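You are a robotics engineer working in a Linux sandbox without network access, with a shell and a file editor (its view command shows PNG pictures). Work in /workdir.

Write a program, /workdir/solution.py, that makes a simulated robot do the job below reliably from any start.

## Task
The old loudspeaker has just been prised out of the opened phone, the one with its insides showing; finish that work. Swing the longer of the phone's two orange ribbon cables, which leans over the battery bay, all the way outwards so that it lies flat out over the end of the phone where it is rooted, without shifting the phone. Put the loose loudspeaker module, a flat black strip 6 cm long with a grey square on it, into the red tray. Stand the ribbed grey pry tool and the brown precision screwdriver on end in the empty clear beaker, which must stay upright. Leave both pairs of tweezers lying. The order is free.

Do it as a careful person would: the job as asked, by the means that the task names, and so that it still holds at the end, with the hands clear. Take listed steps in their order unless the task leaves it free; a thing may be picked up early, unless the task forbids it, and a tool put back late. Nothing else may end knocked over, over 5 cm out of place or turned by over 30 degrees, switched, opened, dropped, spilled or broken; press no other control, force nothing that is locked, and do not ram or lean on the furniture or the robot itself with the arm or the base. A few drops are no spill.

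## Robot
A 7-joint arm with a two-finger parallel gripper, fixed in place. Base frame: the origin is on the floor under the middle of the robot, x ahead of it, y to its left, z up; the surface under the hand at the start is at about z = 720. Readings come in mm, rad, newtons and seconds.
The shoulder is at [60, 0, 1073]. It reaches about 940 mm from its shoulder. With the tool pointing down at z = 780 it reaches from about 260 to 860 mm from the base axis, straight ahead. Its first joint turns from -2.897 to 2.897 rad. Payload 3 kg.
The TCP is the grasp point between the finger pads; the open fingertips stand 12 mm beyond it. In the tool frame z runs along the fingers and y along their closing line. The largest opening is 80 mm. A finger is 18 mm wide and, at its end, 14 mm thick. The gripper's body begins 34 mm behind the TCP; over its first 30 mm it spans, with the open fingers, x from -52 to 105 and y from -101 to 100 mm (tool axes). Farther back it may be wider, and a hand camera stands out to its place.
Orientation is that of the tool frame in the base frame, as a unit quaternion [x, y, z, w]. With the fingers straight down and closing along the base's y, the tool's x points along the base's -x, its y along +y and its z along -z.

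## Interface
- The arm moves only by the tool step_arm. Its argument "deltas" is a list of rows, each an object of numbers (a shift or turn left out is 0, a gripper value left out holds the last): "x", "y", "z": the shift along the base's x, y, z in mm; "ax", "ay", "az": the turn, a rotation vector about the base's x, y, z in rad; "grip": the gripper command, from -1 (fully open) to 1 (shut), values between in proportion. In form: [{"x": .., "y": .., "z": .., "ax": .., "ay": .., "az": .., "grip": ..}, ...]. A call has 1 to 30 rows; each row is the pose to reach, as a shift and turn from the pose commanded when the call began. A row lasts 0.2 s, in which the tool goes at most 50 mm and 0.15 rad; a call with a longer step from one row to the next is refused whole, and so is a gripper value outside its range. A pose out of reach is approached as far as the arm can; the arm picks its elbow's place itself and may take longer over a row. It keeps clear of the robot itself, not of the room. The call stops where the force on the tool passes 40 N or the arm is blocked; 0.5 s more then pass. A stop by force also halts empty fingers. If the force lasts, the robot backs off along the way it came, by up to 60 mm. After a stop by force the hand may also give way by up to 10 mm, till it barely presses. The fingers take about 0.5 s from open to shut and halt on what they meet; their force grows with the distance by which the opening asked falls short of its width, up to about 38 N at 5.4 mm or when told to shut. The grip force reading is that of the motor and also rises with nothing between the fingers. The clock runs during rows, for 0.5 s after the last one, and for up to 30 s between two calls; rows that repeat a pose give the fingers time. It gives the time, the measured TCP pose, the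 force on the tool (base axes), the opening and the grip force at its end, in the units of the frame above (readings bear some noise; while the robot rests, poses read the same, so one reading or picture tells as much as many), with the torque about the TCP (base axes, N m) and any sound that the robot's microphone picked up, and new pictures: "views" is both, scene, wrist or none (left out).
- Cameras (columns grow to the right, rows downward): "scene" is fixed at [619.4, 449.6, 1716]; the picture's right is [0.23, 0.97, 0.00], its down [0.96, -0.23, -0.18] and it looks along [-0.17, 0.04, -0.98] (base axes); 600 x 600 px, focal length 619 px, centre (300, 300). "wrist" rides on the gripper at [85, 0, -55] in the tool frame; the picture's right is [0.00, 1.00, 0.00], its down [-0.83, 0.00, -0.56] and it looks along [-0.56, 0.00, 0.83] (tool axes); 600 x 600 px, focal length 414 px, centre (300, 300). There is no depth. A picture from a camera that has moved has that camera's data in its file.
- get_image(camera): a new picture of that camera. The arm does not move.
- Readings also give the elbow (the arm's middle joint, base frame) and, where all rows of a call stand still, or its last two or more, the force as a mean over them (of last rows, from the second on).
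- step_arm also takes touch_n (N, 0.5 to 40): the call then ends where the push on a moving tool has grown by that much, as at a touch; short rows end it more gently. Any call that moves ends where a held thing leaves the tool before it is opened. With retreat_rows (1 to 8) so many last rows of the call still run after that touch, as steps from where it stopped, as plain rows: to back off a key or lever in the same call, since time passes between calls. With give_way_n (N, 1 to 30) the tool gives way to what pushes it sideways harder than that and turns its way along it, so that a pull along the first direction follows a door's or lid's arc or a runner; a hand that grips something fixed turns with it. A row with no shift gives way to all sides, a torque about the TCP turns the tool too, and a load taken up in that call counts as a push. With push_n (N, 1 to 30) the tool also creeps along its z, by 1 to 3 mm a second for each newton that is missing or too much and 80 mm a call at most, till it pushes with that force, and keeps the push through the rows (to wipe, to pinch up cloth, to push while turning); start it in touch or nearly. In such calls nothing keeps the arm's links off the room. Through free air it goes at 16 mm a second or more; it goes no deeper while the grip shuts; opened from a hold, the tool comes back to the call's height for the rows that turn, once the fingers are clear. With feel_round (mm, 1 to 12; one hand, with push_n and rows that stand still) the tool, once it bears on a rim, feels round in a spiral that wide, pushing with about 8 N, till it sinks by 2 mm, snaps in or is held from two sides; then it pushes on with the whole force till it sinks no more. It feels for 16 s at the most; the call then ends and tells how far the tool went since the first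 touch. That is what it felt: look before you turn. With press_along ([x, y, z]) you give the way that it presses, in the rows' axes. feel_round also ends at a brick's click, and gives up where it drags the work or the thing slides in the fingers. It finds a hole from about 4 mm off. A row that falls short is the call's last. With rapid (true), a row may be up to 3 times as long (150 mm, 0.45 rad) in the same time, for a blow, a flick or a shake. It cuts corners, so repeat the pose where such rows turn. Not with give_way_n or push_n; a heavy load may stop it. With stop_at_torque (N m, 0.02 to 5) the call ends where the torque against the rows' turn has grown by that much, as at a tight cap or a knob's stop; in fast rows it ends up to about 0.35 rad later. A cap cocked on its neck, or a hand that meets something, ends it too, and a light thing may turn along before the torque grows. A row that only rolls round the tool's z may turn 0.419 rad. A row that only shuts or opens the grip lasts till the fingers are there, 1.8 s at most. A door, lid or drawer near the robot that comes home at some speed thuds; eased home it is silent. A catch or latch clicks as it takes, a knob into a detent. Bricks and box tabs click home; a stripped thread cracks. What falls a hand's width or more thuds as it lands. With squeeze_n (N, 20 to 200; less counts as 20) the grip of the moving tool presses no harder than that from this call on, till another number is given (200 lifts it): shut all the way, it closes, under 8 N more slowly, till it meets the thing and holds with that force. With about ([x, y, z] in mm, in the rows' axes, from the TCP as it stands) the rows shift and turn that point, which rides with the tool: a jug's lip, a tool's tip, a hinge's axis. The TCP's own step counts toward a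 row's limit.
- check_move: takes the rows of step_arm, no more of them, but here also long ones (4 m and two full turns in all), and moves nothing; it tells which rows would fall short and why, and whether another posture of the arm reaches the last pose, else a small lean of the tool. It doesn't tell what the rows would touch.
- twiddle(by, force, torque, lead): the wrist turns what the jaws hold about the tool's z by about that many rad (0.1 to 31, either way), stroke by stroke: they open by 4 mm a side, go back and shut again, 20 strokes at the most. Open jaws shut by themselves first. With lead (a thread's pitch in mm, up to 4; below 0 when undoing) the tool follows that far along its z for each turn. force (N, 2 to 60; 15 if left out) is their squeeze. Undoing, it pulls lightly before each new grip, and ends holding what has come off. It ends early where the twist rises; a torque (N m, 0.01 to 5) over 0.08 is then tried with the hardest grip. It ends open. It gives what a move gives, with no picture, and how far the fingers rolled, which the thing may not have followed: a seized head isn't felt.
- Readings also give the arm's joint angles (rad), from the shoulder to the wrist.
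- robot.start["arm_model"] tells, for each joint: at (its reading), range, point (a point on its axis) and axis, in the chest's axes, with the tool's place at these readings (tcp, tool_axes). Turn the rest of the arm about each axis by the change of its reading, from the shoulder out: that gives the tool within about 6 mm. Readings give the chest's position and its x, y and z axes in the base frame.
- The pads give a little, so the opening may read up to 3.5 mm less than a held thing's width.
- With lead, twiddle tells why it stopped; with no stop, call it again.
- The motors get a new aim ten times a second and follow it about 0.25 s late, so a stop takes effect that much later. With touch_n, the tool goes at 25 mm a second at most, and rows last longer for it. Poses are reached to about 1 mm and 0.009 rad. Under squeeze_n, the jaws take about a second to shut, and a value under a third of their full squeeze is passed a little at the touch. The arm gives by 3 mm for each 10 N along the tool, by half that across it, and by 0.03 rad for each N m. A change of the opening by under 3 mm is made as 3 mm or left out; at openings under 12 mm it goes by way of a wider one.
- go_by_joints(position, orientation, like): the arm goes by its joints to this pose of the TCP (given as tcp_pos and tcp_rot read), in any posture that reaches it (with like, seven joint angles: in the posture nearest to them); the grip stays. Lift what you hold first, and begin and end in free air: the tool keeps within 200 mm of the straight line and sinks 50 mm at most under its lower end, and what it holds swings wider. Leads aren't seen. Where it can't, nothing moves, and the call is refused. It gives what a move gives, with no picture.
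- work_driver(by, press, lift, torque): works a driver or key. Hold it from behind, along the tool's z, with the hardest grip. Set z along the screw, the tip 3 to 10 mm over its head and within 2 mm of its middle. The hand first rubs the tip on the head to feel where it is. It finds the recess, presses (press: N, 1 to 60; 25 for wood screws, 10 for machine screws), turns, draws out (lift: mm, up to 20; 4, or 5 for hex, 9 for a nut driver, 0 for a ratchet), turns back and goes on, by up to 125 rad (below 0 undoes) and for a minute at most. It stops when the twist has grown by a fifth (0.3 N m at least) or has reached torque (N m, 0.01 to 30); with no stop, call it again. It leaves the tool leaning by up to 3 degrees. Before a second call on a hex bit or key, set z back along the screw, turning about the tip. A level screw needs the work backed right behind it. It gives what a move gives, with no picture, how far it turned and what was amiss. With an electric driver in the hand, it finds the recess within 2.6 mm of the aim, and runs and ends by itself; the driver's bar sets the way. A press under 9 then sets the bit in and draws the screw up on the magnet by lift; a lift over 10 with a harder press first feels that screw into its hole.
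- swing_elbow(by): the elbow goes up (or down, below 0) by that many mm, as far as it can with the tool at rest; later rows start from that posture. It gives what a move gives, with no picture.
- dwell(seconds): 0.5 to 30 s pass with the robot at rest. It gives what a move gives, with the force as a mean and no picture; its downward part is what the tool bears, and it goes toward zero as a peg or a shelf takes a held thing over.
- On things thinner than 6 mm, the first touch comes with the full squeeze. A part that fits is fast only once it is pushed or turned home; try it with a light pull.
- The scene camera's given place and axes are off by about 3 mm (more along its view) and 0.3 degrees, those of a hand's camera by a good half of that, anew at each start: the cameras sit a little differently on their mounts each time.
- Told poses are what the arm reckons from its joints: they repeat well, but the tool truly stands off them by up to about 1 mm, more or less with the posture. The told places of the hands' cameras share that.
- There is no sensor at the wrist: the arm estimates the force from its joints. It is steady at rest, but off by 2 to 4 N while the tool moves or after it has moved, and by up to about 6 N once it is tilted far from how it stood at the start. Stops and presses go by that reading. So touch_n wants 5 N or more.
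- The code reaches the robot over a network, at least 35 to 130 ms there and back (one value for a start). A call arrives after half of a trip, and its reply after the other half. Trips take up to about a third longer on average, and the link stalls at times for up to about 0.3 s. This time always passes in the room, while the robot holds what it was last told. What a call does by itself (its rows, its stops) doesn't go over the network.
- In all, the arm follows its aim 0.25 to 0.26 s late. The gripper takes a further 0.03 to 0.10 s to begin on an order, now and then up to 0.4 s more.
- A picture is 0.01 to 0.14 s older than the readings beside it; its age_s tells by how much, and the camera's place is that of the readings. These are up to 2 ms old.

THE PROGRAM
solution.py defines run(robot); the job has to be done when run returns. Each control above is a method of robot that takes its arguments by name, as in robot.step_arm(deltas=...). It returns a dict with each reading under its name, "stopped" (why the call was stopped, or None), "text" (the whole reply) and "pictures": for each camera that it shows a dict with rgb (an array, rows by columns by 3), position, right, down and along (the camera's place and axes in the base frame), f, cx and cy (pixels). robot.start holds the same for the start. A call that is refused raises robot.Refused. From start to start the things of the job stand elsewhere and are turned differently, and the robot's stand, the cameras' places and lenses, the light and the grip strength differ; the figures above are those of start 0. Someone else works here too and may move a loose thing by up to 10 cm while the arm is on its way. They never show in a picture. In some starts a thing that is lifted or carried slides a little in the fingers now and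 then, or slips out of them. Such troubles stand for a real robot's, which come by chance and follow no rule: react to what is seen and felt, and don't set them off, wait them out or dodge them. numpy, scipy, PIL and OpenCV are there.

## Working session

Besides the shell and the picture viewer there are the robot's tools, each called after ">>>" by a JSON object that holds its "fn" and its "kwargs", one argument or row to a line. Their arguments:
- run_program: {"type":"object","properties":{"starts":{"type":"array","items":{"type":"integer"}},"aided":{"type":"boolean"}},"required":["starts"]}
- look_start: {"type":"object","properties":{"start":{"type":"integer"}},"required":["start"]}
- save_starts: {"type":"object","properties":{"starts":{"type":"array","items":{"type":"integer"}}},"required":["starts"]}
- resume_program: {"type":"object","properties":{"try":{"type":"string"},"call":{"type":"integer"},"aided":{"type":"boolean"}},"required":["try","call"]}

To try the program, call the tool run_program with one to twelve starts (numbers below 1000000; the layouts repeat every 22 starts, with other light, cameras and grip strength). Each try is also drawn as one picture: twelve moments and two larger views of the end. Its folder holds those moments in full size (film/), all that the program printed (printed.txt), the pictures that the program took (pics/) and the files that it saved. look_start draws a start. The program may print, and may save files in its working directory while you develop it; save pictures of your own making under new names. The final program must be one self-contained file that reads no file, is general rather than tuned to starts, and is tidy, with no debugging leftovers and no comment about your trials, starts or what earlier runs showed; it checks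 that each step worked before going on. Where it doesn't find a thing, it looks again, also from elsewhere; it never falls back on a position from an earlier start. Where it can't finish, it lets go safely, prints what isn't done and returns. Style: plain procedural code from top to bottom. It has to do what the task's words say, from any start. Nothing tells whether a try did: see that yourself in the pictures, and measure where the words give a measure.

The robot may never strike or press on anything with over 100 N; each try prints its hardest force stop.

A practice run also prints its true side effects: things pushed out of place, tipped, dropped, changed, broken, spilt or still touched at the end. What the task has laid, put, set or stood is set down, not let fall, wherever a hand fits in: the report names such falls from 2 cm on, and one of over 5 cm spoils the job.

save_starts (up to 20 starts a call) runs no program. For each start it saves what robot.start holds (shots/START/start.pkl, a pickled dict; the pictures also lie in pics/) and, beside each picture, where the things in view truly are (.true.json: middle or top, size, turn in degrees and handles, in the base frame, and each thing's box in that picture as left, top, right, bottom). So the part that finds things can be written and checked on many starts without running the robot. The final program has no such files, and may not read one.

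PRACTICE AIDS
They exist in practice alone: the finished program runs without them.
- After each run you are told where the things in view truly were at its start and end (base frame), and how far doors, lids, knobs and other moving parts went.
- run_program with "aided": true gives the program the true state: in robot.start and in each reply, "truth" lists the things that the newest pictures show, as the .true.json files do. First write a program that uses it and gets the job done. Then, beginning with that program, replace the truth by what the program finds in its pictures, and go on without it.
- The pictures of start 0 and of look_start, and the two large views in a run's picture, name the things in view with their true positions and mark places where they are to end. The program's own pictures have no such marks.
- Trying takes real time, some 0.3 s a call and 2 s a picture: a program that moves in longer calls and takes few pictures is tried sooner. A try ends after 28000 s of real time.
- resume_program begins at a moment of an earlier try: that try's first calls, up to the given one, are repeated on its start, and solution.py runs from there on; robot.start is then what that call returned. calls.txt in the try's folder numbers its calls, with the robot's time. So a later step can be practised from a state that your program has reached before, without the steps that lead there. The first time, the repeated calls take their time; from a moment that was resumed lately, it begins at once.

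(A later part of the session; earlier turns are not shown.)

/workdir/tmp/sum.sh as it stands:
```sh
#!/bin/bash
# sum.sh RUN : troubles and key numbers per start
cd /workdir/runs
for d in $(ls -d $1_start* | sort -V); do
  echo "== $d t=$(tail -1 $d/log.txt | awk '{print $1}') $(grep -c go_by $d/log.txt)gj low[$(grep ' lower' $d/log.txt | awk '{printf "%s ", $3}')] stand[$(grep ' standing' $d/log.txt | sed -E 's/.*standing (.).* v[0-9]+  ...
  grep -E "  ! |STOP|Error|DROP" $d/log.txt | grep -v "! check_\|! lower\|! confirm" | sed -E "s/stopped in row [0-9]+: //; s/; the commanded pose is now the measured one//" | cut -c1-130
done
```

```bash
cd /workdir; ls; wc -l dev/*.py; tmp/sum.sh 017 | head -150
```

```text
dev
log.txt
pics
runs
shots
solution.py
start0
tmp
   58 dev/a_head.py
  206 dev/b_arm.py
  336 dev/c_see.py
  136 dev/d_find.py
  250 dev/e_plan.py
  205 dev/f_steps.py
   29 dev/x_drop.py
   82 dev/y_debug.py
   17 dev/z_collect.py
   21 dev/z_probe.py
   15 dev/z_resume.py
 1355 total
== 017_start40 t=563 0gj low[0.6 0.5 1.6 -0.2 0.5 -0.9 0.3 0.6 0.5 -0.5 0.3 0.1 0.2 ] stand[s0.79 p0.16 p0.16 p0.29 p0.35 p0.68 s0.77 p0.65 ] ceil[175 175 ] walls[0.96 1.00 ] snd[0.42 0.75 0.56 0.56 0.56 ] cab[-2.5/0.4 -2.5/0.4 ] All done.
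  100   ! stow_speaker the fingers did not close on the loudspeaker
  153   STOP the held thing left the tool [769.6 324.3 791.6] 1.4 [0.5, 0.8, 1.5]
  153   ! stow_speaker it slipped out of the fingers
  446   STOP the held thing left the tool [402.5 613.1 754.7] 0.0 [0.0, -0.4, -0.3]
  446   ! stand_tool it slipped out of the fingers
== 017_start41 t=512 1gj low[-0.1 -0.0 1.0 0.1 0.4 -0.2 -0.5 0.2 0.0 -0.3 -0.3 1.5 ] stand[s0.80 p0.12 p0.23 p0.14 p0.35 p0.76 s0.73 p0.87 ] ceil[70 175 ] walls[0.94 0.94 ] snd[0.42 0.75 0.42 0.56 0.56 ] cab[-2.0/0.8 -2.0/0.8 ] All done.
  106   STOP the held thing left the tool [643.6 368.9 910.9] 0.0 [-0.4, -1.2, -0.4]
  106   ! stow_speaker it slipped out of the fingers
  393   STOP the held thing left the tool [373.9 415.8 767.3] 0.0 [-3.9, -0.6, 1.0]
  393   ! stand_tool it slipped out of the fingers
== 017_start42 t=394 2gj low[0.7 -0.2 0.6 -0.1 0.3 0.6 0.7 -0.3 0.3 2.0 ] stand[s0.83 p0.91 s0.72 p0.49 ] ceil[35 175 ] walls[0.99 0.93 ] snd[0.56 0.75 0.42 0.56 ] cab[-2.5/-0.0 -2.5/-0.0 ] All done.
== 017_start43 t=416 1gj low[0.3 0.4 -0.2 0.2 -0.5 0.1 -0.1 0.1 -0.6 1.5 ] stand[s0.79 p0.84 s0.78 p0.82 ] ceil[35 175 ] walls[0.90 0.79 ] snd[0.42 0.75 0.42 0.56 ] cab[-2.0/2.0 -2.0/2.0 ] All done.
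== 017_start44 t=390 1gj low[0.1 0.6 0.7 -0.3 0.4 -0.8 -0.1 0.9 0.7 0.8 ] stand[s0.83 p0.90 s0.86 p0.87 ] ceil[35 175 ] walls[0.90 0.68 ] snd[0.42 0.75 0.42 0.56 ] cab[-1.0/1.3 -1.0/1.3 ] All done.
== 017_start45 t=365 0gj low[0.3 0.7 0.5 0.1 0.0 0.6 0.1 0.0 0.1 2.3 ] stand[s0.80 p0.84 s0.61 p0.86 ] ceil[175 175 ] walls[0.95 0.67 ] snd[0.56 0.75 0.42 0.56 ] cab[-2.5/-0.0 -2.0/-0.0 ] All done.
== 017_start46 t=649 1gj low[0.3 0.2 4.2 1.0 0.2 0.0 0.3 0.2 0.2 0.2 0.2 -0.5 0.2 2.8 ] stand[s0.21 s0.25 s0.40 s0.39 s0.19 s0.23 s0.33 s0.39 s0.20 s0.24 s0.38 s0.40 s0.83 p0.65 s0.64 p0.81 ] ceil[35 175 ] walls[0.97 0.79 ] snd[0.42 0.75 0.75 0.75 0.75 0.42 0.56 ] cab[-2.0/1.6 -3.0/1.6 ] All done.
  100   ! stow_speaker the fingers did not close on the loudspeaker
  258   STOP the held thing left the tool [315.9 469.6 761.9] 0.0 [-0.8, 0.8, 1.6]
  258   ! stand_tool it slipped out of the fingers
  338   STOP the held thing left the tool [309.6 466.6 845. ] 0.0 [0.4, 1.8, 0.3]
  338   ! stand_tool it slipped out of the fingers
  407   STOP the held thing left the tool [293.9 469.4 891. ] 0.0 [-0.8, -0.5, 0.5]
  407   ! stand_tool it slipped out of the fingers
== 017_start47 t=525 0gj low[1.2 2.5 1.8 -0.2 0.7 -0.5 1.0 2.4 9.4 0.7 0.4 1.5 ] stand[s0.80 p0.12 p0.13 p0.23 p0.36 p0.11 p0.15 p0.21 p0.36 p0.90 s0.86 p0.86 ] ceil[35 175 ] walls[0.92 1.00 ] snd[0.42 0.75 0.42 0.56 0.56 ] cab[-4.0/0.2 -1.5/0.2 ] All done.
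  327   ! stand_tool the fingers met something above the table
  396   STOP the held thing left the tool [312.  386.7 910.8] 0.0 [0.8, 1.1, -2.3]
  396   ! stand_tool it slipped out of the fingers
== 017_start48 t=372 1gj low[0.7 0.8 0.6 -0.3 0.5 -0.4 0.8 0.0 0.4 0.5 ] stand[s0.82 p0.91 s0.74 p0.78 ] ceil[35 175 ] walls[0.96 0.88 ] snd[0.42 0.75 0.42 0.56 ] cab[-3.5/1.2 -2.5/1.2 ] All done.
== 017_start49 t=450 2gj low[0.1 0.1 0.4 0.9 0.0 0.0 0.1 0.7 0.3 0.0 0.0 0.1 ] stand[s0.81 p0.56 s0.78 p0.86 ] ceil[175 70 175 ] walls[0.98 0.93 ] snd[0.75 0.75 0.42 0.75 ] cab[-1.5/0.6 -1.5/0.6 ] All done.
== 017_start50 t=379 1gj low[-0.1 0.5 0.3 -0.9 -0.1 -0.6 -0.3 0.4 0.0 1.2 ] stand[s0.76 p0.93 s0.83 p0.81 ] ceil[70 175 ] walls[1.00 0.71 ] snd[0.42 0.75 0.42 0.56 ] cab[-2.5/0.2 -1.5/0.2 ] All done.
== 017_start51 t=440 1gj low[0.5 1.3 -0.1 0.8 -0.5 0.3 -0.1 0.6 1.3 0.2 1.0 ] stand[s0.79 p0.87 s0.74 p0.85 ] ceil[175 175 ] walls[0.96 0.68 ] snd[0.42 0.75 0.42 0.56 ] cab[-2.0/0.0 -1.5/0.0 ] All done.
  108   STOP the held thing left the tool [782.8 214.4 793.4] 0.0 [-0.9, -0.2, -0.5]
  108   ! stow_speaker it slipped out of the fingers
```

```bash
cd /workdir; cat dev/a_head.py dev/b_arm.py
```

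```text
"""Finishes the phone job: ribbon cable out flat, loudspeaker into the tray, two tools into the beaker.

Lengths are in mm and angles in rad, in the robot's base frame unless a comment says otherwise.
"""
from itertools import product
from types import SimpleNamespace

import cv2
import numpy as np
from scipy import fft, ndimage, optimize
from scipy.spatial.transform import Rotation

UP = np.array([0.0, 0.0, 1.0])
TABLE = 720.0
CEILING = TABLE + 175.0                           # the things around the work stay under this
CAMERA_AT = np.array([85.0, 0.0, -55.0])          # hand camera, tool frame
CAMERA_ALONG = np.array([-0.563, 0.0, 0.826])
PAD_FACE = (9.0, 9.2, -5.9)                       # the side of a pad that this camera sees: its back, tip and root

BEAKER_RADIUS, BEAKER_FOOT, BEAKER_HEIGHT, BEAKER_FLOOR = 39.5, 36.0, 115.0, 4.0
TRAY_HEIGHT, TRAY_FLOOR = 50.0, 3.0
BULKY_HEIGHT = 60.0

# Colours are log brightness, redness and blueness, each relative to the table's wood.
BLACK, GREY, STEEL = (-0.95, -0.11, 0.39), (-0.15, -0.1, 0.35), (-0.12, -0.16, 0.42)
GREEN, COPPER, RED = (-1.0, -0.3, 0.33), (-0.65, 0.23, 0.1), (-0.95, 0.75, 0.33)
BRONZE, BRASS, DULL_BROWN = (-0.42, 0.01, 0.11), (-0.75, 0.04, -0.03), (-0.62, -0.03, 0.22)
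EMPHASIS = np.array([1.0, 2.0, 2.0])
TINT = np.array([0.0, 0.03, -0.09])               # of what is seen through the beaker's wall

# Each thing as seen from above: the height of its outline over the table, the map scale for a search,
# the least match that counts, and its patches (from and to along it, from and to across it, colour).
PHONE = SimpleNamespace(name="opened phone", height=5.0, scale=3.0, least=0.45, patches=[
    (-75, 75, -36.5, 36.5, BLACK), (-37, 48, -33, 35, GREY), (-21, 36, 9, 14, BLACK), (10, 47, -28, -20, COPPER),
    (-61, -42, -6, 22, GREY), (-61, -54, -31, -9, GREY), (53, 68, -25, -7, GREY), (50, 72, 0, 22, GREEN)])
TRAY = SimpleNamespace(name="red tray", height=TRAY_HEIGHT, scale=4.0, least=0.75, patches=[
    (-120, 120, -95, 95, RED)])
SPEAKER = SimpleNamespace(name="loudspeaker", height=3.0, scale=2.0, least=0.6, patches=[
    (-29.5, 0, -10.5, 10.5, BLACK), (0, 21, -10.5, 10.5, BLACK), (21, 29.5, -8, 6, BLACK), (-24, -6, -8.5, 6.5, GREY)])
DRIVER = SimpleNamespace(name="screwdriver", height=6.5, scale=2.0, least=0.3, patches=[
    (-54, -13, -5, 5, BRONZE), (-13, 10, -6.2, 6.2, BRONZE), (10, 30, -6.2, 6.2, BRONZE), (30, 38, -4, 4, BRONZE),
    (38, 58.5, -0.9, 0.9, BRONZE), (-58.5, -52, -7.5, 7.5, BRASS), (-50, -43, -5, 5, (-1.1, -0.09, 0.33))])
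PRY = SimpleNamespace(name="pry tool", height=4.5, scale=2.0, least=0.35, patches=[
    (-80, -63, -4.5, 4.5, DULL_BROWN), (-63, -28, -4.5, 4.5, STEEL), (-28, 6, -4.5, 4.5, STEEL),
    (6, 40, -4.5, 4.5, STEEL), (40, 58, -3.8, 3.8, DULL_BROWN), (58, 78, -2, 2, (-0.25, -0.05, 0.27))])
BEAKER = SimpleNamespace(name="beaker", least=0.5)
TOOLS = (DRIVER, PRY)

# How each loose thing is held: the height of its middle, and the places along it with the width there.
# The tools can be stood up only from a place behind the last figure.
SPEAKER.middle, SPEAKER.width, SPEAKER.holds = 1.5, 21.0, (0, -7, 7, -14, 14, -20, -24)
DRIVER.middle, DRIVER.width, DRIVER.holds, DRIVER.top = 7.0, 10.0, (-39, -35, -30, -24, -10, 5, 18), -34
PRY.middle, PRY.width, PRY.holds, PRY.top = 4.5, 9.0, (-54, -46, -34, -24, -14, -5, 3, 10, 20), -45
SPEAKER.presses, DRIVER.presses, PRY.presses = (0, -15, 12), (-35, 0, 22), (-70, -40, -10, 30)

HINGE = np.array([49.1, 26.7, 7.0])               # root of the long cable: along and across the phone, and up
BENCH = 480.0                                     # half the side of the square that the scene camera is searched in
NOTHING = SimpleNamespace(corner=np.zeros(2), scale=1.0, field=np.full((1, 1), 999.0))      # an empty chart

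# ---------------------------------------------------------------- geometry and the arm

def check(condition, trouble):
    if not condition:
        raise RuntimeError(trouble)


def doubt(job, condition, place, trouble):
    """A check by a faint sign, which yields once the thing has been found at the same place again."""
    if not condition and all(np.linalg.norm(place - earlier) > 6 for earlier in job.doubted):
        job.doubted.append(place)
        raise RuntimeError(trouble)


def turn(vector):
    return Rotation.from_rotvec(vector).as_matrix()


def turn_between(start, end):
    return Rotation.from_matrix(end @ np.swapaxes(start, -1, -2)).as_rotvec()


def level(angle):
    return np.array([np.cos(angle), np.sin(angle), 0.0])


def bearing(vector):
    return np.arctan2(vector[1], vector[0])


def hand_axes(heading, lean=0.0, roll=0.0):
    """Tool axes with the camera looking towards heading; lean swings the fingers that way, roll to the left."""
    ahead = level(heading)
    left = np.cross(UP, ahead)
    return turn(ahead * roll) @ turn(-left * lean) @ np.column_stack([-ahead, left, -UP])


def forward(job, joints):
    """For rows of joint angles: the TCP, the tool axes, and each joint's point and axis."""
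    model = job.model
    rotation = np.tile(np.eye(3), (len(joints), 1, 1))
    shift = np.tile(job.chest, (len(joints), 1))
    points, axes = [], []
    for j in range(7):
        points.append(rotation @ model["point"][j] + shift)
        axes.append(rotation @ model["axis"][j])
        step = turn(axes[j] * (joints[:, j:j + 1] - model["at"][j]))
        rotation = step @ rotation
        shift = np.einsum("nij,nj->ni", step, shift - points[j]) + points[j]
    return (rotation @ model["tcp"] + shift, rotation @ model["tool_axes"].T,
            np.stack(points, 1), np.stack(axes, 1))


def postures(job, places, frames):
    """Elbow-up joint angles for rows of poses, and which poses they reach with room to spare."""
    low, high = job.model["range"][:, 0] + 0.12, job.model["range"][:, 1] - 0.12
    low[3] = 0.56
    wrists = places - 207 * frames[:, :, 2] - job.shoulder
    swing = np.arctan2(wrists[:, 1], wrists[:, 0])
    roll = swing - np.arctan2(-frames[:, 0, 1], frames[:, 1, 1])
    middle = (low[6] + high[6]) / 2
    joints = np.tile([0.0, 0.7, 0.0, 1.5, 0.0, 1.0, 0.0], (len(places), 1))
    joints[:, 0], joints[:, 6] = swing, (roll - middle + np.pi) % (2 * np.pi) - np.pi + middle
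    freedom = np.tile([1.0, 1.0, 0.2, 1.0, 1.0, 1.0, 1.0], (len(places), 1))
    weight = freedom
    for _ in range(40):
        tcp, tool, points, axes = forward(job, joints)
        error = np.hstack([(places - tcp) / 300, turn_between(tool, frames)])
        jacobian = np.concatenate([np.cross(axes, tcp[:, None] - points) / 300, axes], 2) * weight[:, :, None]
        normal = np.swapaxes(jacobian, 1, 2) @ jacobian + 0.002 * np.eye(6)
        step = weight * (jacobian @ np.linalg.solve(normal, error[:, :, None]))[:, :, 0]
        wanted = joints + step / np.maximum(1, np.abs(step).max(1, keepdims=True) / 0.3)
        joints = np.clip(wanted, low, high)
        weight = np.where(joints == wanted, freedom, 0.05)
    return joints, np.abs(error).max(1) < 0.003


def note(job, reply):
    job.reply = reply
    job.place = np.array(reply["tcp_pos"], float)
    job.frame = Rotation.from_quat(reply["tcp_rot"]).as_matrix()
    job.joints = np.array(reply["joint angles"], float)
    job.opening = reply["opening"]


def follow(job, poses, opening=None, **options):
    """Runs the tool through closely spaced poses; False if it was stopped on the way."""
    for first in range(0, len(poses), 30):
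        rows = []
        for place, frame in poses[first:first + 30]:
            values = [*(place - job.place), *turn_between(job.frame, frame)]
            rows.append(dict(zip(("x", "y", "z", "ax", "ay", "az"), map(float, values))))
            if opening is not None:
                rows[-1]["grip"] = float(1 - opening / 40)
        note(job, job.robot.step_arm(deltas=rows, **options))
        check(job.opening > job.width - 4, "it slipped out of the fingers")
        if job.reply["stopped"]:
            return False
    return True


def grip(job, opening):
    note(job, job.robot.step_arm(deltas=[{"grip": float(1 - opening / 40)}] * 2))


def path(stations, pace):
    """Poses along straight lines through the stations, the first left out, at most pace apart."""
    poses = []
    for start, end in zip(stations, stations[1:]):
        shift, twist = end[0] - start[0], turn_between(start[1], end[1])
        count = int(max(1, np.ceil(np.linalg.norm(shift) / pace), np.ceil(np.linalg.norm(twist) / 0.11)))
        poses += [(start[0] + shift * k / count, turn(twist * k / count) @ start[1]) for k in range(1, count + 1)]
    return poses


def is_at(job, place, frame):
    return np.linalg.norm(job.place - place) < 3 and np.linalg.norm(turn_between(job.frame, frame)) < 0.04


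def move(job, place, frame=None, pace=30.0, **options):
    """Goes straight to a pose; True if it got there."""
    frame = job.frame if frame is None else frame
    return follow(job, path([(job.place, job.frame), (place, frame)], pace), **options) and is_at(job, place, frame)


def raised(job, place, frame, ceiling=CEILING, with_load=True):
    """The place, lifted so that the hand and what it holds are nowhere lower than the ceiling."""
    points = np.vstack([hand_shape(job.opening), job.load]) if with_load else hand_shape(job.opening)
    return place + UP * max(0.0, ceiling - place[2] - (points @ frame[2]).min())


def route(job, place, frame, ceiling):
    """Poses from above the hand to above a pose, the way the joints would go, and the joint angles at the end."""
    above = raised(job, place, frame, ceiling)
    goal = postures(job, above[None], frame[None])[0][0]
    count = int(np.abs(goal - job.joints).max() / 0.2) + 2
    between = list(zip(*forward(job, np.linspace(job.joints, goal, count))[:2]))[1:-1]
    stations = [(raised(job, *pose, ceiling), pose[1]) for pose in [(job.place, job.frame), *between, (place, frame)]]
    return stations[:1] + path(stations, 24.0 if job.width else 38.0), goal


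def travel(job, place, frame, opening=None, ceiling=CEILING, clear=CEILING):
    """Goes up, over the bench and down to a pose, gently once the hand is under the height known to be clear."""
    start = raised(job, job.place, job.frame, ceiling)
    if start[2] > job.place[2] + 2:
        move(job, start)
        check(job.place[2] > start[2] - 20, "the hand could not rise")
    way, goal = route(job, place, frame, ceiling)
    follow(job, path([(job.place, job.frame), way[1]], 38.0) + way[2:], opening)
    if not is_at(job, *way[-1]) or (not job.width and np.abs(job.joints - goal).max() > 0.7):
        move(job, raised(job, job.place, job.frame) + 35 * UP)
        note(job, job.robot.go_by_joints(position=(raised(job, place, frame) + 35 * UP).tolist(), like=goal.tolist(),
                                         orientation=Rotation.from_matrix(frame).as_quat().tolist()))
    above = raised(job, place, frame, min(ceiling, clear), with_load=False)
    for stop, options in ((above, {"pace": 20.0}), (place, {"pace": 5.0, "touch_n": 12})):
        check(is_at(job, stop, frame) or move(job, stop, frame, **options), "the hand did not get to its place")


def lower(job, place, beyond):
    """Lowers the hand gently to a place and a little beyond; how far over the place it came to rest."""
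    if move(job, place + 7 * UP, pace=5.0, touch_n=9):
        move(job, place - beyond * UP, pace=1.0, touch_n=5)
    return job.place[2] - place[2]


def block(x, y, z, spacing):
    """Points on the faces of a box."""
    ticks = [np.linspace(a, b, int(np.ceil(abs(b - a) / spacing)) + 1) for a, b in (x, y, z)]
    grid = np.stack(np.meshgrid(*ticks, indexing="ij"), -1)
    inside = np.zeros(grid.shape[:3], bool)
    inside[1:-1, 1:-1, 1:-1] = True
    return grid[~inside]


HAND_BODY = np.vstack([
    block((-23, 23), (-103, 103), (-52, -34), 6), block((-31, 31), (-103, 103), (-110, -66), 15),
    block((-53, -32), (-17, 17), (-84, -47), 7), block((74, 104), (-14, 14), (-84, -55), 8),
    block((30, 74), (-6, 6), (-98, -76), 12), block((-70, 45), (-85, 50), (-160, -114), 25)])
PAD = block((-9, 9), (0, 0), (-8, 12), 1.0)
FINGER = np.vstack([block((-9, 9), (0, 14), (-8, 12), 4.7), block((-10, 10), (8, 20), (-17, -12), 5),
                    block((-10.5, 10.5), (12, 26), (-33, -22), 5.5)])


def hand_shape(opening):
    finger = FINGER + [0, opening / 2, 0]
    return np.vstack([finger, finger * [1, -1, 1], HAND_BODY])


def look_from(job, target, height, facing):
    """A hand pose from which the camera sees the target from above, or slantwise if it is to face a given way."""
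    outward = bearing(target - job.shoulder)
    places, frames, costs = [], [], []
    for heading, lean, slant, spread in product(outward + np.arange(-1.8, 3.3, 0.3), (-0.3, 0, 0.3),
                                                (0.1, 0.3, 0.5, 0.7), (0, 0.3)):
        frame = turn(np.cross(level(outward), UP) * spread) @ hand_axes(heading, lean)
        sight = (level(heading) * np.sin(slant) - UP * np.cos(slant)) @ frame
        aside = np.linalg.norm(sight - CAMERA_ALONG)
        if aside < 0.36 and sight @ np.cross(CAMERA_ALONG, [0, 1, 0]) < 0.05:
            places.append(raised(job, target - frame @ (sight * height / np.cos(slant) + CAMERA_AT), frame))
            frames.append(frame)
            fault = slant if facing is None else 3 * (0.7 - slant + np.linalg.norm(level(heading) - level(facing)))
            costs.append(fault + aside + 0.3 * spread)
    joints, reached = postures(job, np.array(places), np.array(frames))
    costs = np.array(costs) + 0.12 * np.abs(joints - job.joints).max(1) + 9 * ~reached
    return (places[costs.argmin()], frames[costs.argmin()]) if reached.any() else None
```

```bash
cd /workdir; cat dev/c_see.py dev/d_find.py
```

```text
# ---------------------------------------------------------------- pictures

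def project(view, points):
    """Columns and rows at which the view shows points."""
    offset = points - view.position
    depth = np.maximum(offset @ view.along, 1e-3)
    return (view.cx - 0.5 + view.f * (offset @ view.right) / depth,
            view.cy - 0.5 + view.f * (offset @ view.down) / depth)


def blur(image, sigma):
    return cv2.GaussianBlur(image.astype(np.float32), (0, 0), sigma)


def read_picture(job, picture, camera):
    """A picture as colours relative to the wood, with a fourth layer that is 0 where the hand is in the way."""
    view = SimpleNamespace(camera=camera, **{key: np.asarray(picture[key], float)
                                             for key in ("position", "right", "down", "along", "f", "cx", "cy")})
    logs = np.log(picture["rgb"].astype(np.float32) + 12)
    colours = np.dstack([logs[..., 1], logs[..., 0] - logs[..., 1], logs[..., 2] - logs[..., 1]])
    light, red, blue = np.moveaxis(blur(colours, 1.2), 2, 0)
    wood = (light > 4.2) & (red > -0.08) & (red < 0.33) & (blue > -0.75) & (blue < -0.17)
    colours -= np.median(colours[wood], 0) if wood.sum() > 2000 else np.float32([5.2, 0.12, -0.38])
    small = cv2.resize(np.dstack([colours[..., 0] * wood, wood]).astype(np.float32), None, fx=0.2, fy=0.2,
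                       interpolation=cv2.INTER_AREA)
    small = blur(small, 7)
    colours[..., 0] -= cv2.resize(small[..., 0] / (small[..., 1] + 0.01), wood.shape[::-1])
    free = np.ones(wood.shape, np.uint8)
    if camera == "wrist":
        view.position = view.position + job.frame @ job.camera_error
        finger = FINGER + [0, job.opening / 2, 0]
        for part in (finger, finger * [1, -1, 1], job.load):
            if len(part):
                outline = np.clip(np.column_stack(project(view, job.place + part @ job.frame.T)), -3000, 3000)
                cv2.fillConvexPoly(free, cv2.convexHull(outline.astype(np.int32)), 0)
        free = cv2.erode(free, np.ones((25, 25), np.uint8))
    view.layers = np.dstack([colours * free[..., None], free]).astype(np.float32)
    return view


def take(job, camera):
    return read_picture(job, job.robot.get_image(camera=camera)["pictures"][camera], camera)


def sample(view, points, layers=None):
    """The view's layers at a table of points."""
    columns, rows = (np.clip(values, -9, 9999).astype(np.float32) for values in project(view, points))
    return cv2.remap(view.layers if layers is None else layers, columns, rows, cv2.INTER_LINEAR)


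def camera_error(job, picture):
    """How far the hand camera sits off its told place (tool frame), judged by the edges of the black pads."""
    view = read_picture(job, picture, "wrist")
    light = blur(np.log(picture["rgb"].mean(2) + 12), 1.0)
    errors = np.array(list(product(np.arange(-7, 7.1, 0.5), repeat=3)))
    shades = []
    for margin in (0.6, -0.6):
        back, tip, root = PAD_FACE[0] + margin, PAD_FACE[1] + margin, PAD_FACE[2] - margin
        rim = np.vstack([np.linspace((9, back, -3), (9, back, 9), 12), np.linspace((9, 1, tip), (9, 8, tip), 6),
                         np.linspace((9, 4, root), (9, 8, root), 4)]) + [0, job.opening / 2, 0]
        rim = np.vstack([rim, rim * [1, -1, 1]])
        shades.append(sample(view, job.place + (rim - errors[:, None]) @ job.frame.T, light))
    scores = np.minimum(shades[0] - shades[1], 0.8).mean(1)
    return errors[scores > 0.96 * scores.max()].mean(0)


def grid(centre, half, scale):
    """A square table of points on the table, its rows along y and its columns along x."""
    ticks = np.arange(-round(half / scale), round(half / scale) + 1) * scale
    x, y = np.meshgrid(centre[0] + ticks, centre[1] + ticks)
    return np.dstack([x, y, np.full(x.shape, TABLE)])


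def is_red(layers):
    return (layers[..., 1] > 0.3) & (layers[..., 2] > 0.1)


def is_clutter(layers):
    """Where something other than wood shows; glare and light shadows count as wood."""
    light, red, blue = layers[..., 0], layers[..., 1], layers[..., 2]
    return (light < -0.55) | (np.abs(red) > 0.2) | (blue < -0.35) | (blue > 0.22 + np.clip(light, 0, 0.12))


def outline(shape):
    """From and to along the shape, from and to across it."""
    bounds = np.array([patch[:4] for patch in shape.patches], float)
    return bounds[:, 0].min(), bounds[:, 1].max(), bounds[:, 2].min(), bounds[:, 3].max()


def stencil(view, shape, u, v, scale):
    """At a table of the shape's own coordinates: how it looks on wood, the weight and the number of the part."""
    margin = 1.5 * shape.scale + 2.5
    paint, weight = np.zeros(u.shape + (3,)), np.zeros(u.shape)
    start, end = outline(shape)[:2]
    parts = np.select([u < start, u > end], [0, 1], 2 + (u > 0) + 2 * (v > 0))
    for number, (u0, u1, v0, v1, colour) in enumerate(shape.patches):
        along, across = np.minimum(u - u0, u1 - u), np.minimum(v - v0, v1 - v)
        cover = np.clip(along / scale + 0.5, 0, 1) * np.clip(across / scale + 0.5, 0, 1)
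        paint += cover[..., None] * (colour - paint)
        weight = np.maximum(weight, np.clip((np.minimum(along, across) + margin) / scale, 0, 1))
        parts[cover >= 0.5] = 6 + number
    softness = 0.7 * (view.position[2] - TABLE) / view.f
    return blur(paint * EMPHASIS, max(0.3, softness / scale)), weight.astype(np.float32), parts


def colours_at(view, shape, points):
    """The colours that a shape is matched with at a table of points, and how well each is seen."""
    layers = sample(view, points + UP * shape.height)
    if shape is TRAY:
        foot = sample(view, points + UP * 0.4 * shape.height)
        colours = (is_red(layers) & (is_red(foot) | (foot[..., 3] < 0.5)))[..., None] * RED
    else:
        colours = np.clip(layers[..., :3], [-1.3, -0.35, -0.2], [0.15, 0.3, 0.5])
        if shape is not PHONE:                    # the tray's floor counts as wood
            colours *= ~is_red(layers)[..., None]
        if shape is DRIVER:                       # steel tools beside it must not count against it
            colours *= ~((layers[..., :1] > -0.5) & (layers[..., 2:3] > 0.27))
    return (colours * EMPHASIS).astype(np.float32), 0.3 + 0.7 * layers[..., 3]


def guesses(view, shape, centre, half, count):
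    """The places and headings within a square of the table at which the shape's stencil matches best."""
    own = grid((0, 0), np.hypot(*outline(shape)[1::2]) + 12, shape.scale)
    paint, weight, _ = stencil(view, shape, own[..., 0], own[..., 1], shape.scale)
    rim = len(weight) // 2
    points = grid(centre, half + rim * shape.scale, shape.scale)
    colours, seen = colours_at(view, shape, points)
    size = [fft.next_fast_len(len(points), True)] * 2
    spectra = fft.rfft2(np.stack([*np.moveaxis(colours, 2, 0), (colours ** 2).sum(2), seen]), size)
    points = points[rim:-rim, rim:-rim]
    best, best_heading = np.zeros(points.shape[:2]), np.zeros(points.shape[:2])
    for heading in np.arange(0, 2 * np.pi, np.pi / 32):
        spin = cv2.getRotationMatrix2D((rim, rim), -np.degrees(heading), 1)
        turned, mask = (cv2.warpAffine(image, spin, weight.shape) for image in (paint, weight))
        kernel = np.stack([*np.moveaxis(turned, 2, 0), np.ones_like(mask), (turned ** 2).sum(2)]) * mask
        terms = spectra * fft.rfft2(kernel, size).conj()
        shared, total = fft.irfft2([terms[:3].sum(0), terms[3:].sum(0)], size)[:, :len(best), :len(best)]
        best_heading[shared > best * total] = heading
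        best = np.maximum(best, shared / total)
    best *= blur(~is_clutter(sample(view, points)) | is_red(sample(view, points)), 45 / shape.scale) > 0.3
    found = []
    for _ in range(count):
        at = np.unravel_index(best.argmax(), best.shape)
        found.append(SimpleNamespace(place=points[at], heading=best_heading[at]))
        best[np.linalg.norm(points - points[at], axis=2) < 30] = 0
    return found


def refine(view, shape, guess):
    """The best match near a guess, with a score up to 1 that needs every part of the shape to look right."""
    scale, (u0, u1, v0, v1) = shape.scale / 2.5, outline(shape)
    u, v = np.meshgrid(np.arange(u0 - 10, u1 + 10, scale), np.arange(v0 - 10, v1 + 10, scale))
    paint, weight, parts = stencil(view, shape, u, v, scale)
    own = np.dstack([u, v, 0 * u])

    def placed(change):
        return guess.place + [change[0], change[1], 0], guess.heading + change[2] / u1

    def shown(change):
        place, heading = placed(change)
        return colours_at(view, shape, place + own @ turn(UP * heading).T)

    def likeness(change):
        colours, seen = shown(change)
        total = (weight * ((colours ** 2).sum(2) + seen * (paint ** 2).sum(2))).sum()
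        return 2 * (weight * (colours * paint).sum(2)).sum() / total

    simplex = np.vstack([np.zeros(3), shape.scale * np.eye(3)])
    change = optimize.minimize(lambda values: -likeness(values), simplex[0], method="Nelder-Mead",
                               options=dict(initial_simplex=simplex, xatol=0.15, maxfev=150)).x
    colours, seen = shown(change)
    masks = [mask for mask in ((parts == k) & (weight > 0.5) & (seen > 0.9) for k in range(parts.max() + 1)) if mask.any()]
    pattern = 0.0
    if len(masks) > 0.6 * parts.max():
        got, wanted = (np.array([image[mask].mean(0) for mask in masks]) for image in (colours, paint))
        got, wanted = got - got.mean(0), wanted - wanted.mean(0)
        pattern = max(0.0, 2 * (got * wanted).sum() / (got ** 2 + wanted ** 2).sum())
    place, heading = placed(change)
    return SimpleNamespace(place=place, heading=heading, score=likeness(change) * pattern ** 2)


def profile(shape, spacing):
    """Places along a round tool, with its radius and colour there."""
    u = np.arange(*outline(shape)[:2], spacing)
    radius, paint = np.zeros(len(u)), np.zeros((len(u), 3))
    for u0, u1, _, v1, colour in shape.patches:
        radius[(u >= u0) & (u < u1)], paint[(u >= u0) & (u < u1)] = v1, colour
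    return u, radius, paint * EMPHASIS


def soundness(view, shape, thing):
    """From 0 to 1: whether each long part of a round tool shows, with its own colour and between two edges."""
    marks, hidden = [1.0], 0
    for u0, u1, _, radius, colour in shape.patches:
        if u1 - u0 < 10 or radius < 3:
            continue
        across = np.arange(-radius - 4, radius + 4.1, 0.25)
        own = np.stack(np.broadcast_arrays(np.linspace(u0 + 3, u1 - 3, 24)[:, None], across, shape.middle), -1)
        cuts = sample(view, thing.place + own @ turn(UP * thing.heading).T)
        cuts = cuts[(cuts[..., 3] > 0.99).all(1), :, :3]
        if len(cuts) < 8:
            hidden += 1
            continue
        cut = np.median(cuts, 0)
        miss = np.median(cut[np.abs(across) < radius / 2], 0) - colour
        steps = np.linalg.norm((cut[6:] - cut[:-6]) * EMPHASIS, axis=1)
        marks += [2 - np.linalg.norm((miss - (0.15, 0, 0)) / (0.6, 0.054, 0.096)),
                  10 * min(steps[:24].max(), steps[-24:].max()) - 0.5]
    return max(0.0, min(*marks, 0.75 ** hidden))


def trace(view, shape, thing):
    """A round tool's place and heading, made exact by its two long edges and by the bands around it."""
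    u, radius, paint = profile(shape, 0.5)

    def slopes(place, heading, ticks, rise, sigma, order):
        own = np.stack(np.broadcast_arrays(*ticks, shape.middle + rise), -1)
        layers = sample(view, place + own @ turn(UP * heading).T)
        seen = ndimage.minimum_filter(layers[..., 3], 9)[..., None] > 0.99
        return ndimage.gaussian_filter(layers[..., :3] * EMPHASIS, sigma + (0,), order + (0,)) * seen

    across = slopes(thing.place, thing.heading, (u[:, None], np.arange(-80, 81) / 4), 0.0, (4, 1.5), (0, 1))
    edges = np.sqrt(np.linalg.norm(across, axis=2))
    lines = np.array(list(product(np.arange(-7, 7.1, 0.25), np.arange(-0.1, 0.101, 0.004))))
    axes = lines[:, :1] + lines[:, 1:] * u
    left, right = (edges[np.arange(len(u)), np.rint(80 + 4 * (axes + side)).astype(int).clip(0, 160)]
                   for side in (radius, -radius))
    offset, slope = lines[np.sqrt(left * right).sum(1).argmax()]
    place, heading = thing.place + offset * level(thing.heading + np.pi / 2), thing.heading + slope
    shifts = np.arange(-8, 8.1, 0.25)
    bands = slopes(place, heading, (u[:, None] + shifts, 0.0), 0.9 * radius[:, None], (2, 0), (1, 0))
    wanted = ndimage.gaussian_filter1d(paint, 2, axis=0, order=1)
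    shift = shifts[(bands * wanted[:, None]).sum((0, 2)).argmax()]
    return SimpleNamespace(place=place + shift * level(heading), heading=heading, score=thing.score)


def search(view, shape, centre, half, count=1):
    """The likeliest places for a thing within a square of the table, best first."""
    if shape is BEAKER:
        return search_beaker(view, centre, half, count)
    found = []
    for guess in guesses(view, shape, centre, half, 1 if shape is TRAY else 4 + int(half / 60)):
        both_ways = [refine(view, shape, guess)]
        if shape is PRY:
            both_ways.append(refine(view, shape, SimpleNamespace(place=guess.place - 23 * level(guess.heading),
                                                                 heading=guess.heading + np.pi)))
        thing = max(both_ways, key=lambda thing: thing.score)
        if shape in TOOLS and view.camera == "wrist":         # close by, the tweezers can be told from the tools
            thing = trace(view, shape, thing)
            thing.score *= max(soundness(view, shape, thing), 0.2)
        found.append(thing)
    found.sort(key=lambda thing: -thing.score)
    return [thing for k, thing in enumerate(found)
            if all(np.linalg.norm(thing.place - better.place) > 30 for better in found[:k])][:count]


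def beaker_scores(view, places, gap):
    """How well the faint edges of the beaker's foot and rim show, for each of the places."""
    ring = np.column_stack([np.cos(np.arange(48) * np.pi / 24), np.sin(np.arange(48) * np.pi / 24), np.zeros(48)])
    eye = view.position
    smooth = blur(view.layers, max(0.6, 0.4 * gap * view.f / (eye[2] - TABLE)))
    light = np.where(is_clutter(smooth) | (smooth[..., 3] < 0.99), np.nan, smooth[..., 0]).astype(np.float32)
    shades, tints = [], []
    for side in (-gap, gap):
        offsets = np.vstack([ring * (BEAKER_FOOT + side), ring * (BEAKER_RADIUS + 0.8 * side) + UP * BEAKER_HEIGHT])
        points = places[:, None] + offsets
        rays = (points - eye)[..., :2] / (eye[2] - points[..., 2:])
        spans = [np.linalg.norm(eye[:2] + rays * (eye[2] - TABLE - share * BEAKER_HEIGHT) - places[:, None, :2], axis=2)
                 - BEAKER_FOOT - share * (BEAKER_RADIUS - BEAKER_FOOT) for share in (0, 0.25, 0.5, 0.75, 1)]
        tints.append((np.min(spans, 0) < 0) & (np.max(spans, 0) > 0))
        shades.append(np.where(sample(view, points)[..., 3] > 0.99, sample(view, points, light), np.nan))
    expected = tints[1].astype(float) - tints[0]
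    step = np.nan_to_num(np.clip((shades[0] - shades[1]) / 0.08, -1, 1))
    return (expected * step).sum(1) / np.maximum(np.abs(expected).sum(1), 48)


def search_beaker(view, centre, half, count=1):
    """The likeliest places for the beaker, best first."""
    points = grid(centre, half, 3.5)
    layers = sample(view, points)
    places = points[blur(~is_clutter(layers) * layers[..., 3], 7) > 0.4]
    if not len(places):
        return [SimpleNamespace(place=np.array(centre), heading=0.0, score=0.0)]
    scores = np.hstack([beaker_scores(view, places[k:k + 5000], 3.0) for k in range(0, len(places), 5000)])
    nudges = np.array([(a, b, 0) for a, b in product(np.arange(-3, 3.1, 0.5), repeat=2)])
    found = []
    for _ in range(count):
        guess = places[scores.argmax()]
        fine = beaker_scores(view, guess + nudges, 2.5)
        close = fine >= fine.max() - 0.03
        found.append(SimpleNamespace(place=guess + nudges[close].mean(0), heading=0.0, score=fine.max()))
        scores[np.linalg.norm(places - guess, axis=1) < 50] = -1
    return sorted(found, key=lambda beaker: -beaker.score)


def walls_show(view, beaker):
    """From beside the beaker: how clearly both its walls show about where they should be, up to 1."""
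    places = grid(beaker.place, 8, 0.5).reshape(-1, 1, 3)
    heights = np.arange(12, BEAKER_HEIGHT - 2, 2.0)[:, None]
    radii = np.interp(heights, (0, BEAKER_HEIGHT), (BEAKER_FOOT, BEAKER_RADIUS))
    x, y, _ = np.moveaxis(view.position - places, 2, 0)
    smooth = blur(view.layers, 1.5)
    scores = []
    for side in (-1, 1):
        angle = np.arctan2(y, x) + side * np.arccos(np.minimum(BEAKER_RADIUS / np.hypot(x, y), 1))
        outward = np.dstack([np.cos(angle), np.sin(angle), 0 * angle])
        inner, outer = (sample(view, places + outward * (radii + gap) + UP * heights, smooth) for gap in (-1.2, 1.2))
        seen = (inner[..., 3] > 0.99) & (outer[..., 3] > 0.99) & (outer[..., 0] > -0.7)
        step = np.clip((outer[..., 0] - inner[..., 0]) / 0.06, -1, 1)
        scores.append((step * seen).sum(1) / np.maximum(seen.sum(1), 15))
    return np.minimum(*scores).max()


def standing(view, shape, beaker):
    """The best match for a tool on end in the beaker: points along its axis, and how clearly it shows."""
    u, radius, paint = profile(shape, 4.0)
    feet = grid(beaker.place, 35, 5.0).reshape(-1, 3)
    feet = feet[np.linalg.norm(feet - beaker.place, axis=1) < 34] + BEAKER_FLOOR * UP
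    rests = np.array([beaker.place + reach * level(angle) + 108 * UP
                      for reach, angle in product((26, 33), np.arange(0, 2 * np.pi, 0.07))])
    ways = (rests[:, None] - feet).reshape(-1, 1, 3)
    ways /= np.linalg.norm(ways, axis=2, keepdims=True)
    axes = np.tile(feet, (len(rests), 1))[:, None] + ways * (outline(shape)[1] - u[:, None])
    sights = (axes - view.position) / np.linalg.norm(axes - view.position, axis=2, keepdims=True)
    sides = np.cross(ways, sights)
    sideways = np.linalg.norm(sides, axis=2, keepdims=True) + 1e-6
    smooth = blur(view.layers[..., :3] * EMPHASIS, 1.5)
    middle = sample(view, axes, smooth)
    fitting = np.exp(-((middle - paint - TINT * EMPHASIS) ** 2 * [0.7, 3, 5]).sum(2))
    left, right = (np.linalg.norm(sample(view, axes + sides / sideways * way * 0.6 * radius[:, None], smooth)
                                  - sample(view, axes + sides / sideways * way * (radius[:, None] + 2), smooth), axis=2)
                   for way in (1, -1))
    evidence = fitting * np.minimum(np.minimum(left, right) / 0.4, 1) * np.minimum(sideways[..., 0] / 0.3, 1)
    scores = evidence[:, radius > 3].mean(1)
    return SimpleNamespace(axis=axes[scores.argmax()], score=scores.max())


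# ---------------------------------------------------------------- finding things

def look(job, target, height, facing=None):
    """Takes a picture of the target with the hand camera; False if the arm can't get there."""
    pose = look_from(job, target, height, facing)
    if pose:
        travel(job, *pose)
        job.view = take(job, "wrist")
    return bool(pose)


def inspect(job, shape, target):
    """Looks down on the target with the hand camera; the thing, if it shows near there."""
    target = np.array([target[0], target[1], TABLE])
    for _ in range(2):
        if not look(job, target, 360 if shape is TRAY else 250):
            return None
        thing = search(job.view, shape, target, 130)[0]
        miss = np.linalg.norm(thing.place - target)
        if thing.score < 0.6 * shape.least or miss < 45:
            break
        target = thing.place
    return thing if thing.score >= shape.least * (0.8 if miss < 6 else 1) else None


def places_to_look(job, shape, hint):
    """Where the thing should be, then where the scene camera suggests, then all over the bench."""
    if hint is not None:
        yield hint
    for guess in search(job.scene, shape, job.middle, BENCH, 5):
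        if guess.score > 0.15:
            yield guess.place
    spots = grid(job.middle, BENCH, 20.0)
    wood = blur(~is_clutter(sample(job.scene, spots)), 3) > 0.35
    spots = spots[wood & (np.linalg.norm((spots - job.shoulder)[..., :2], axis=2) < 820)]
    while len(spots):
        near = np.linalg.norm(spots[:, None] - spots, axis=2) < 150
        best = near.sum(1).argmax()
        if near[best].sum() < 20:
            return
        yield spots[best]
        spots = spots[~near[best]]


def locate(job, shape, hint=None):
    for target in places_to_look(job, shape, hint):
        thing = inspect(job, shape, target)
        if thing:
            if shape is not TRAY and outside(TRAY, job.tray, thing.place) < 0:
                thing.place = thing.place + TRAY_FLOOR * UP
            return thing
    raise RuntimeError(f"the {shape.name} is nowhere to be seen")


def own_coordinates(thing, points):
    return (points - thing.place) @ turn(UP * thing.heading)


def outside(shape, thing, points):
    """How far points lie outside the thing's outline, seen from above."""
    u0, u1, v0, v1 = outline(shape)
    own = own_coordinates(thing, points)
    return np.maximum(np.maximum(u0 - own[..., 0], own[..., 0] - u1), np.maximum(v0 - own[..., 1], own[..., 1] - v1))


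def chart(mask, points):
    """A map of the distance from the marked ones among a grid's points."""
    scale = points[0, 1, 0] - points[0, 0, 0]
    field = ndimage.distance_transform_edt(~mask) - ndimage.distance_transform_edt(mask)
    return SimpleNamespace(corner=points[0, 0, :2], scale=scale, field=scale * field if mask.any() else field + 999)


def distance_on(plan, points):
    cells = np.rint((points[..., :2] - plan.corner) / plan.scale).astype(int).clip(0, len(plan.field) - 1)
    return plan.field[cells[..., 1], cells[..., 0]]


def chart_bulky(job):
    """Whatever is broader than a phone, or out of sight, is taken to stand high, except past a bare edge of the bench."""
    points = grid(job.middle, BENCH + 100, 2.5)

    def grown(mask, by):
        return chart(mask, points).field < by

    levels = []
    unknown = (outside(TRAY, job.tray, points) > 15) & (outside(PHONE, job.phone, points) > 15)
    for height in (BULKY_HEIGHT / 2, BULKY_HEIGHT):
        layers = sample(job.scene, points + height * UP)
        mask = (is_clutter(layers) | (layers[..., 3] < 0.9)) & unknown
        mask = grown(grown(blur(mask, 0.8) > 0.45, 15), -15)
        holes = ndimage.label(~mask)[0]
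        levels.append(mask | (np.bincount(holes.ravel())[holes] < 800))
    mask = levels[0] & levels[1]
    pieces = ndimage.label(~mask)[0]
    bench = pieces == 1 + np.bincount(pieces.ravel())[1:].argmax()
    hull = cv2.fillConvexPoly(np.zeros(mask.shape, np.uint8), cv2.convexHull(np.argwhere(bench)[:, ::-1].astype(np.int32)), 1)
    past_edge = chart(bench, points).field < np.clip(chart(hull > 0, points).field, 0, 200) + 15
    mask &= ~(past_edge & (layers[..., 3] > 0.9) & ~grown(hull > 0, -15))
    return chart(grown(grown(mask, -25), 27) & grown(grown(mask, -44), 75), points)


def chart_flat(job, shape, thing):
    """Everything that lies about the thing, from the hand camera where it has a good view."""
    points = grid(thing.place, 390, 1.5)
    near, far = sample(job.view, points + 3 * UP), sample(job.scene, points + 3 * UP)
    close = (near[..., 3] > 0.99) & (np.linalg.norm((points - job.view.position)[..., :2], axis=2) < 240)
    layers = np.where(close[..., None], near, far)
    mask = blur(is_clutter(layers) | (layers[..., 3] < 0.99), 0.8) > 0.45
    light = blur(job.view.layers[..., 0], 0.7)
    specks = cv2.morphologyEx(light, cv2.MORPH_BLACKHAT, np.ones((27, 27), np.uint8)) > 0.56
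    specks = sample(job.view, points + UP, cv2.dilate(specks.astype(np.float32), np.ones((5, 5), np.uint8))) > 0.5
    away = (outside(shape, thing, points) > 4) & (outside(TRAY, job.tray, points) > 0)
    return chart((mask | ndimage.binary_dilation(specks & close & ~mask & away)) & away, points)


def survey(job):
    """Draws the arm back and charts the beaker, the tray and whatever else stands high."""
    outward = bearing(job.middle - job.shoulder)
    travel(job, job.shoulder + 330 * level(outward) - 60 * UP, hand_axes(outward))
    job.scene = take(job, "scene")
    job.scene.position = job.scene.position + job.scene_shift
    job.tray = search(job.scene, TRAY, job.middle, BENCH)[0]
    seen = search(job.scene, BEAKER, job.middle, BENCH)[0]
    if job.beaker is None or np.linalg.norm(seen.place - job.beaker.place) > 6:
        job.beaker = locate(job, BEAKER, seen.place)
        shift = job.beaker.place - seen.place
        if np.linalg.norm(shift) < 16:            # the scene camera sits a little off its told place
            job.scene_shift = job.scene_shift + shift
            job.scene.position = job.scene.position + shift
            job.tray.place = job.tray.place + shift
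    if job.tray.score < TRAY.least:
        job.tray = locate(job, TRAY)
    job.phone = search(job.scene, PHONE, job.middle, BENCH)[0]
    job.bulky = chart_bulky(job)
```

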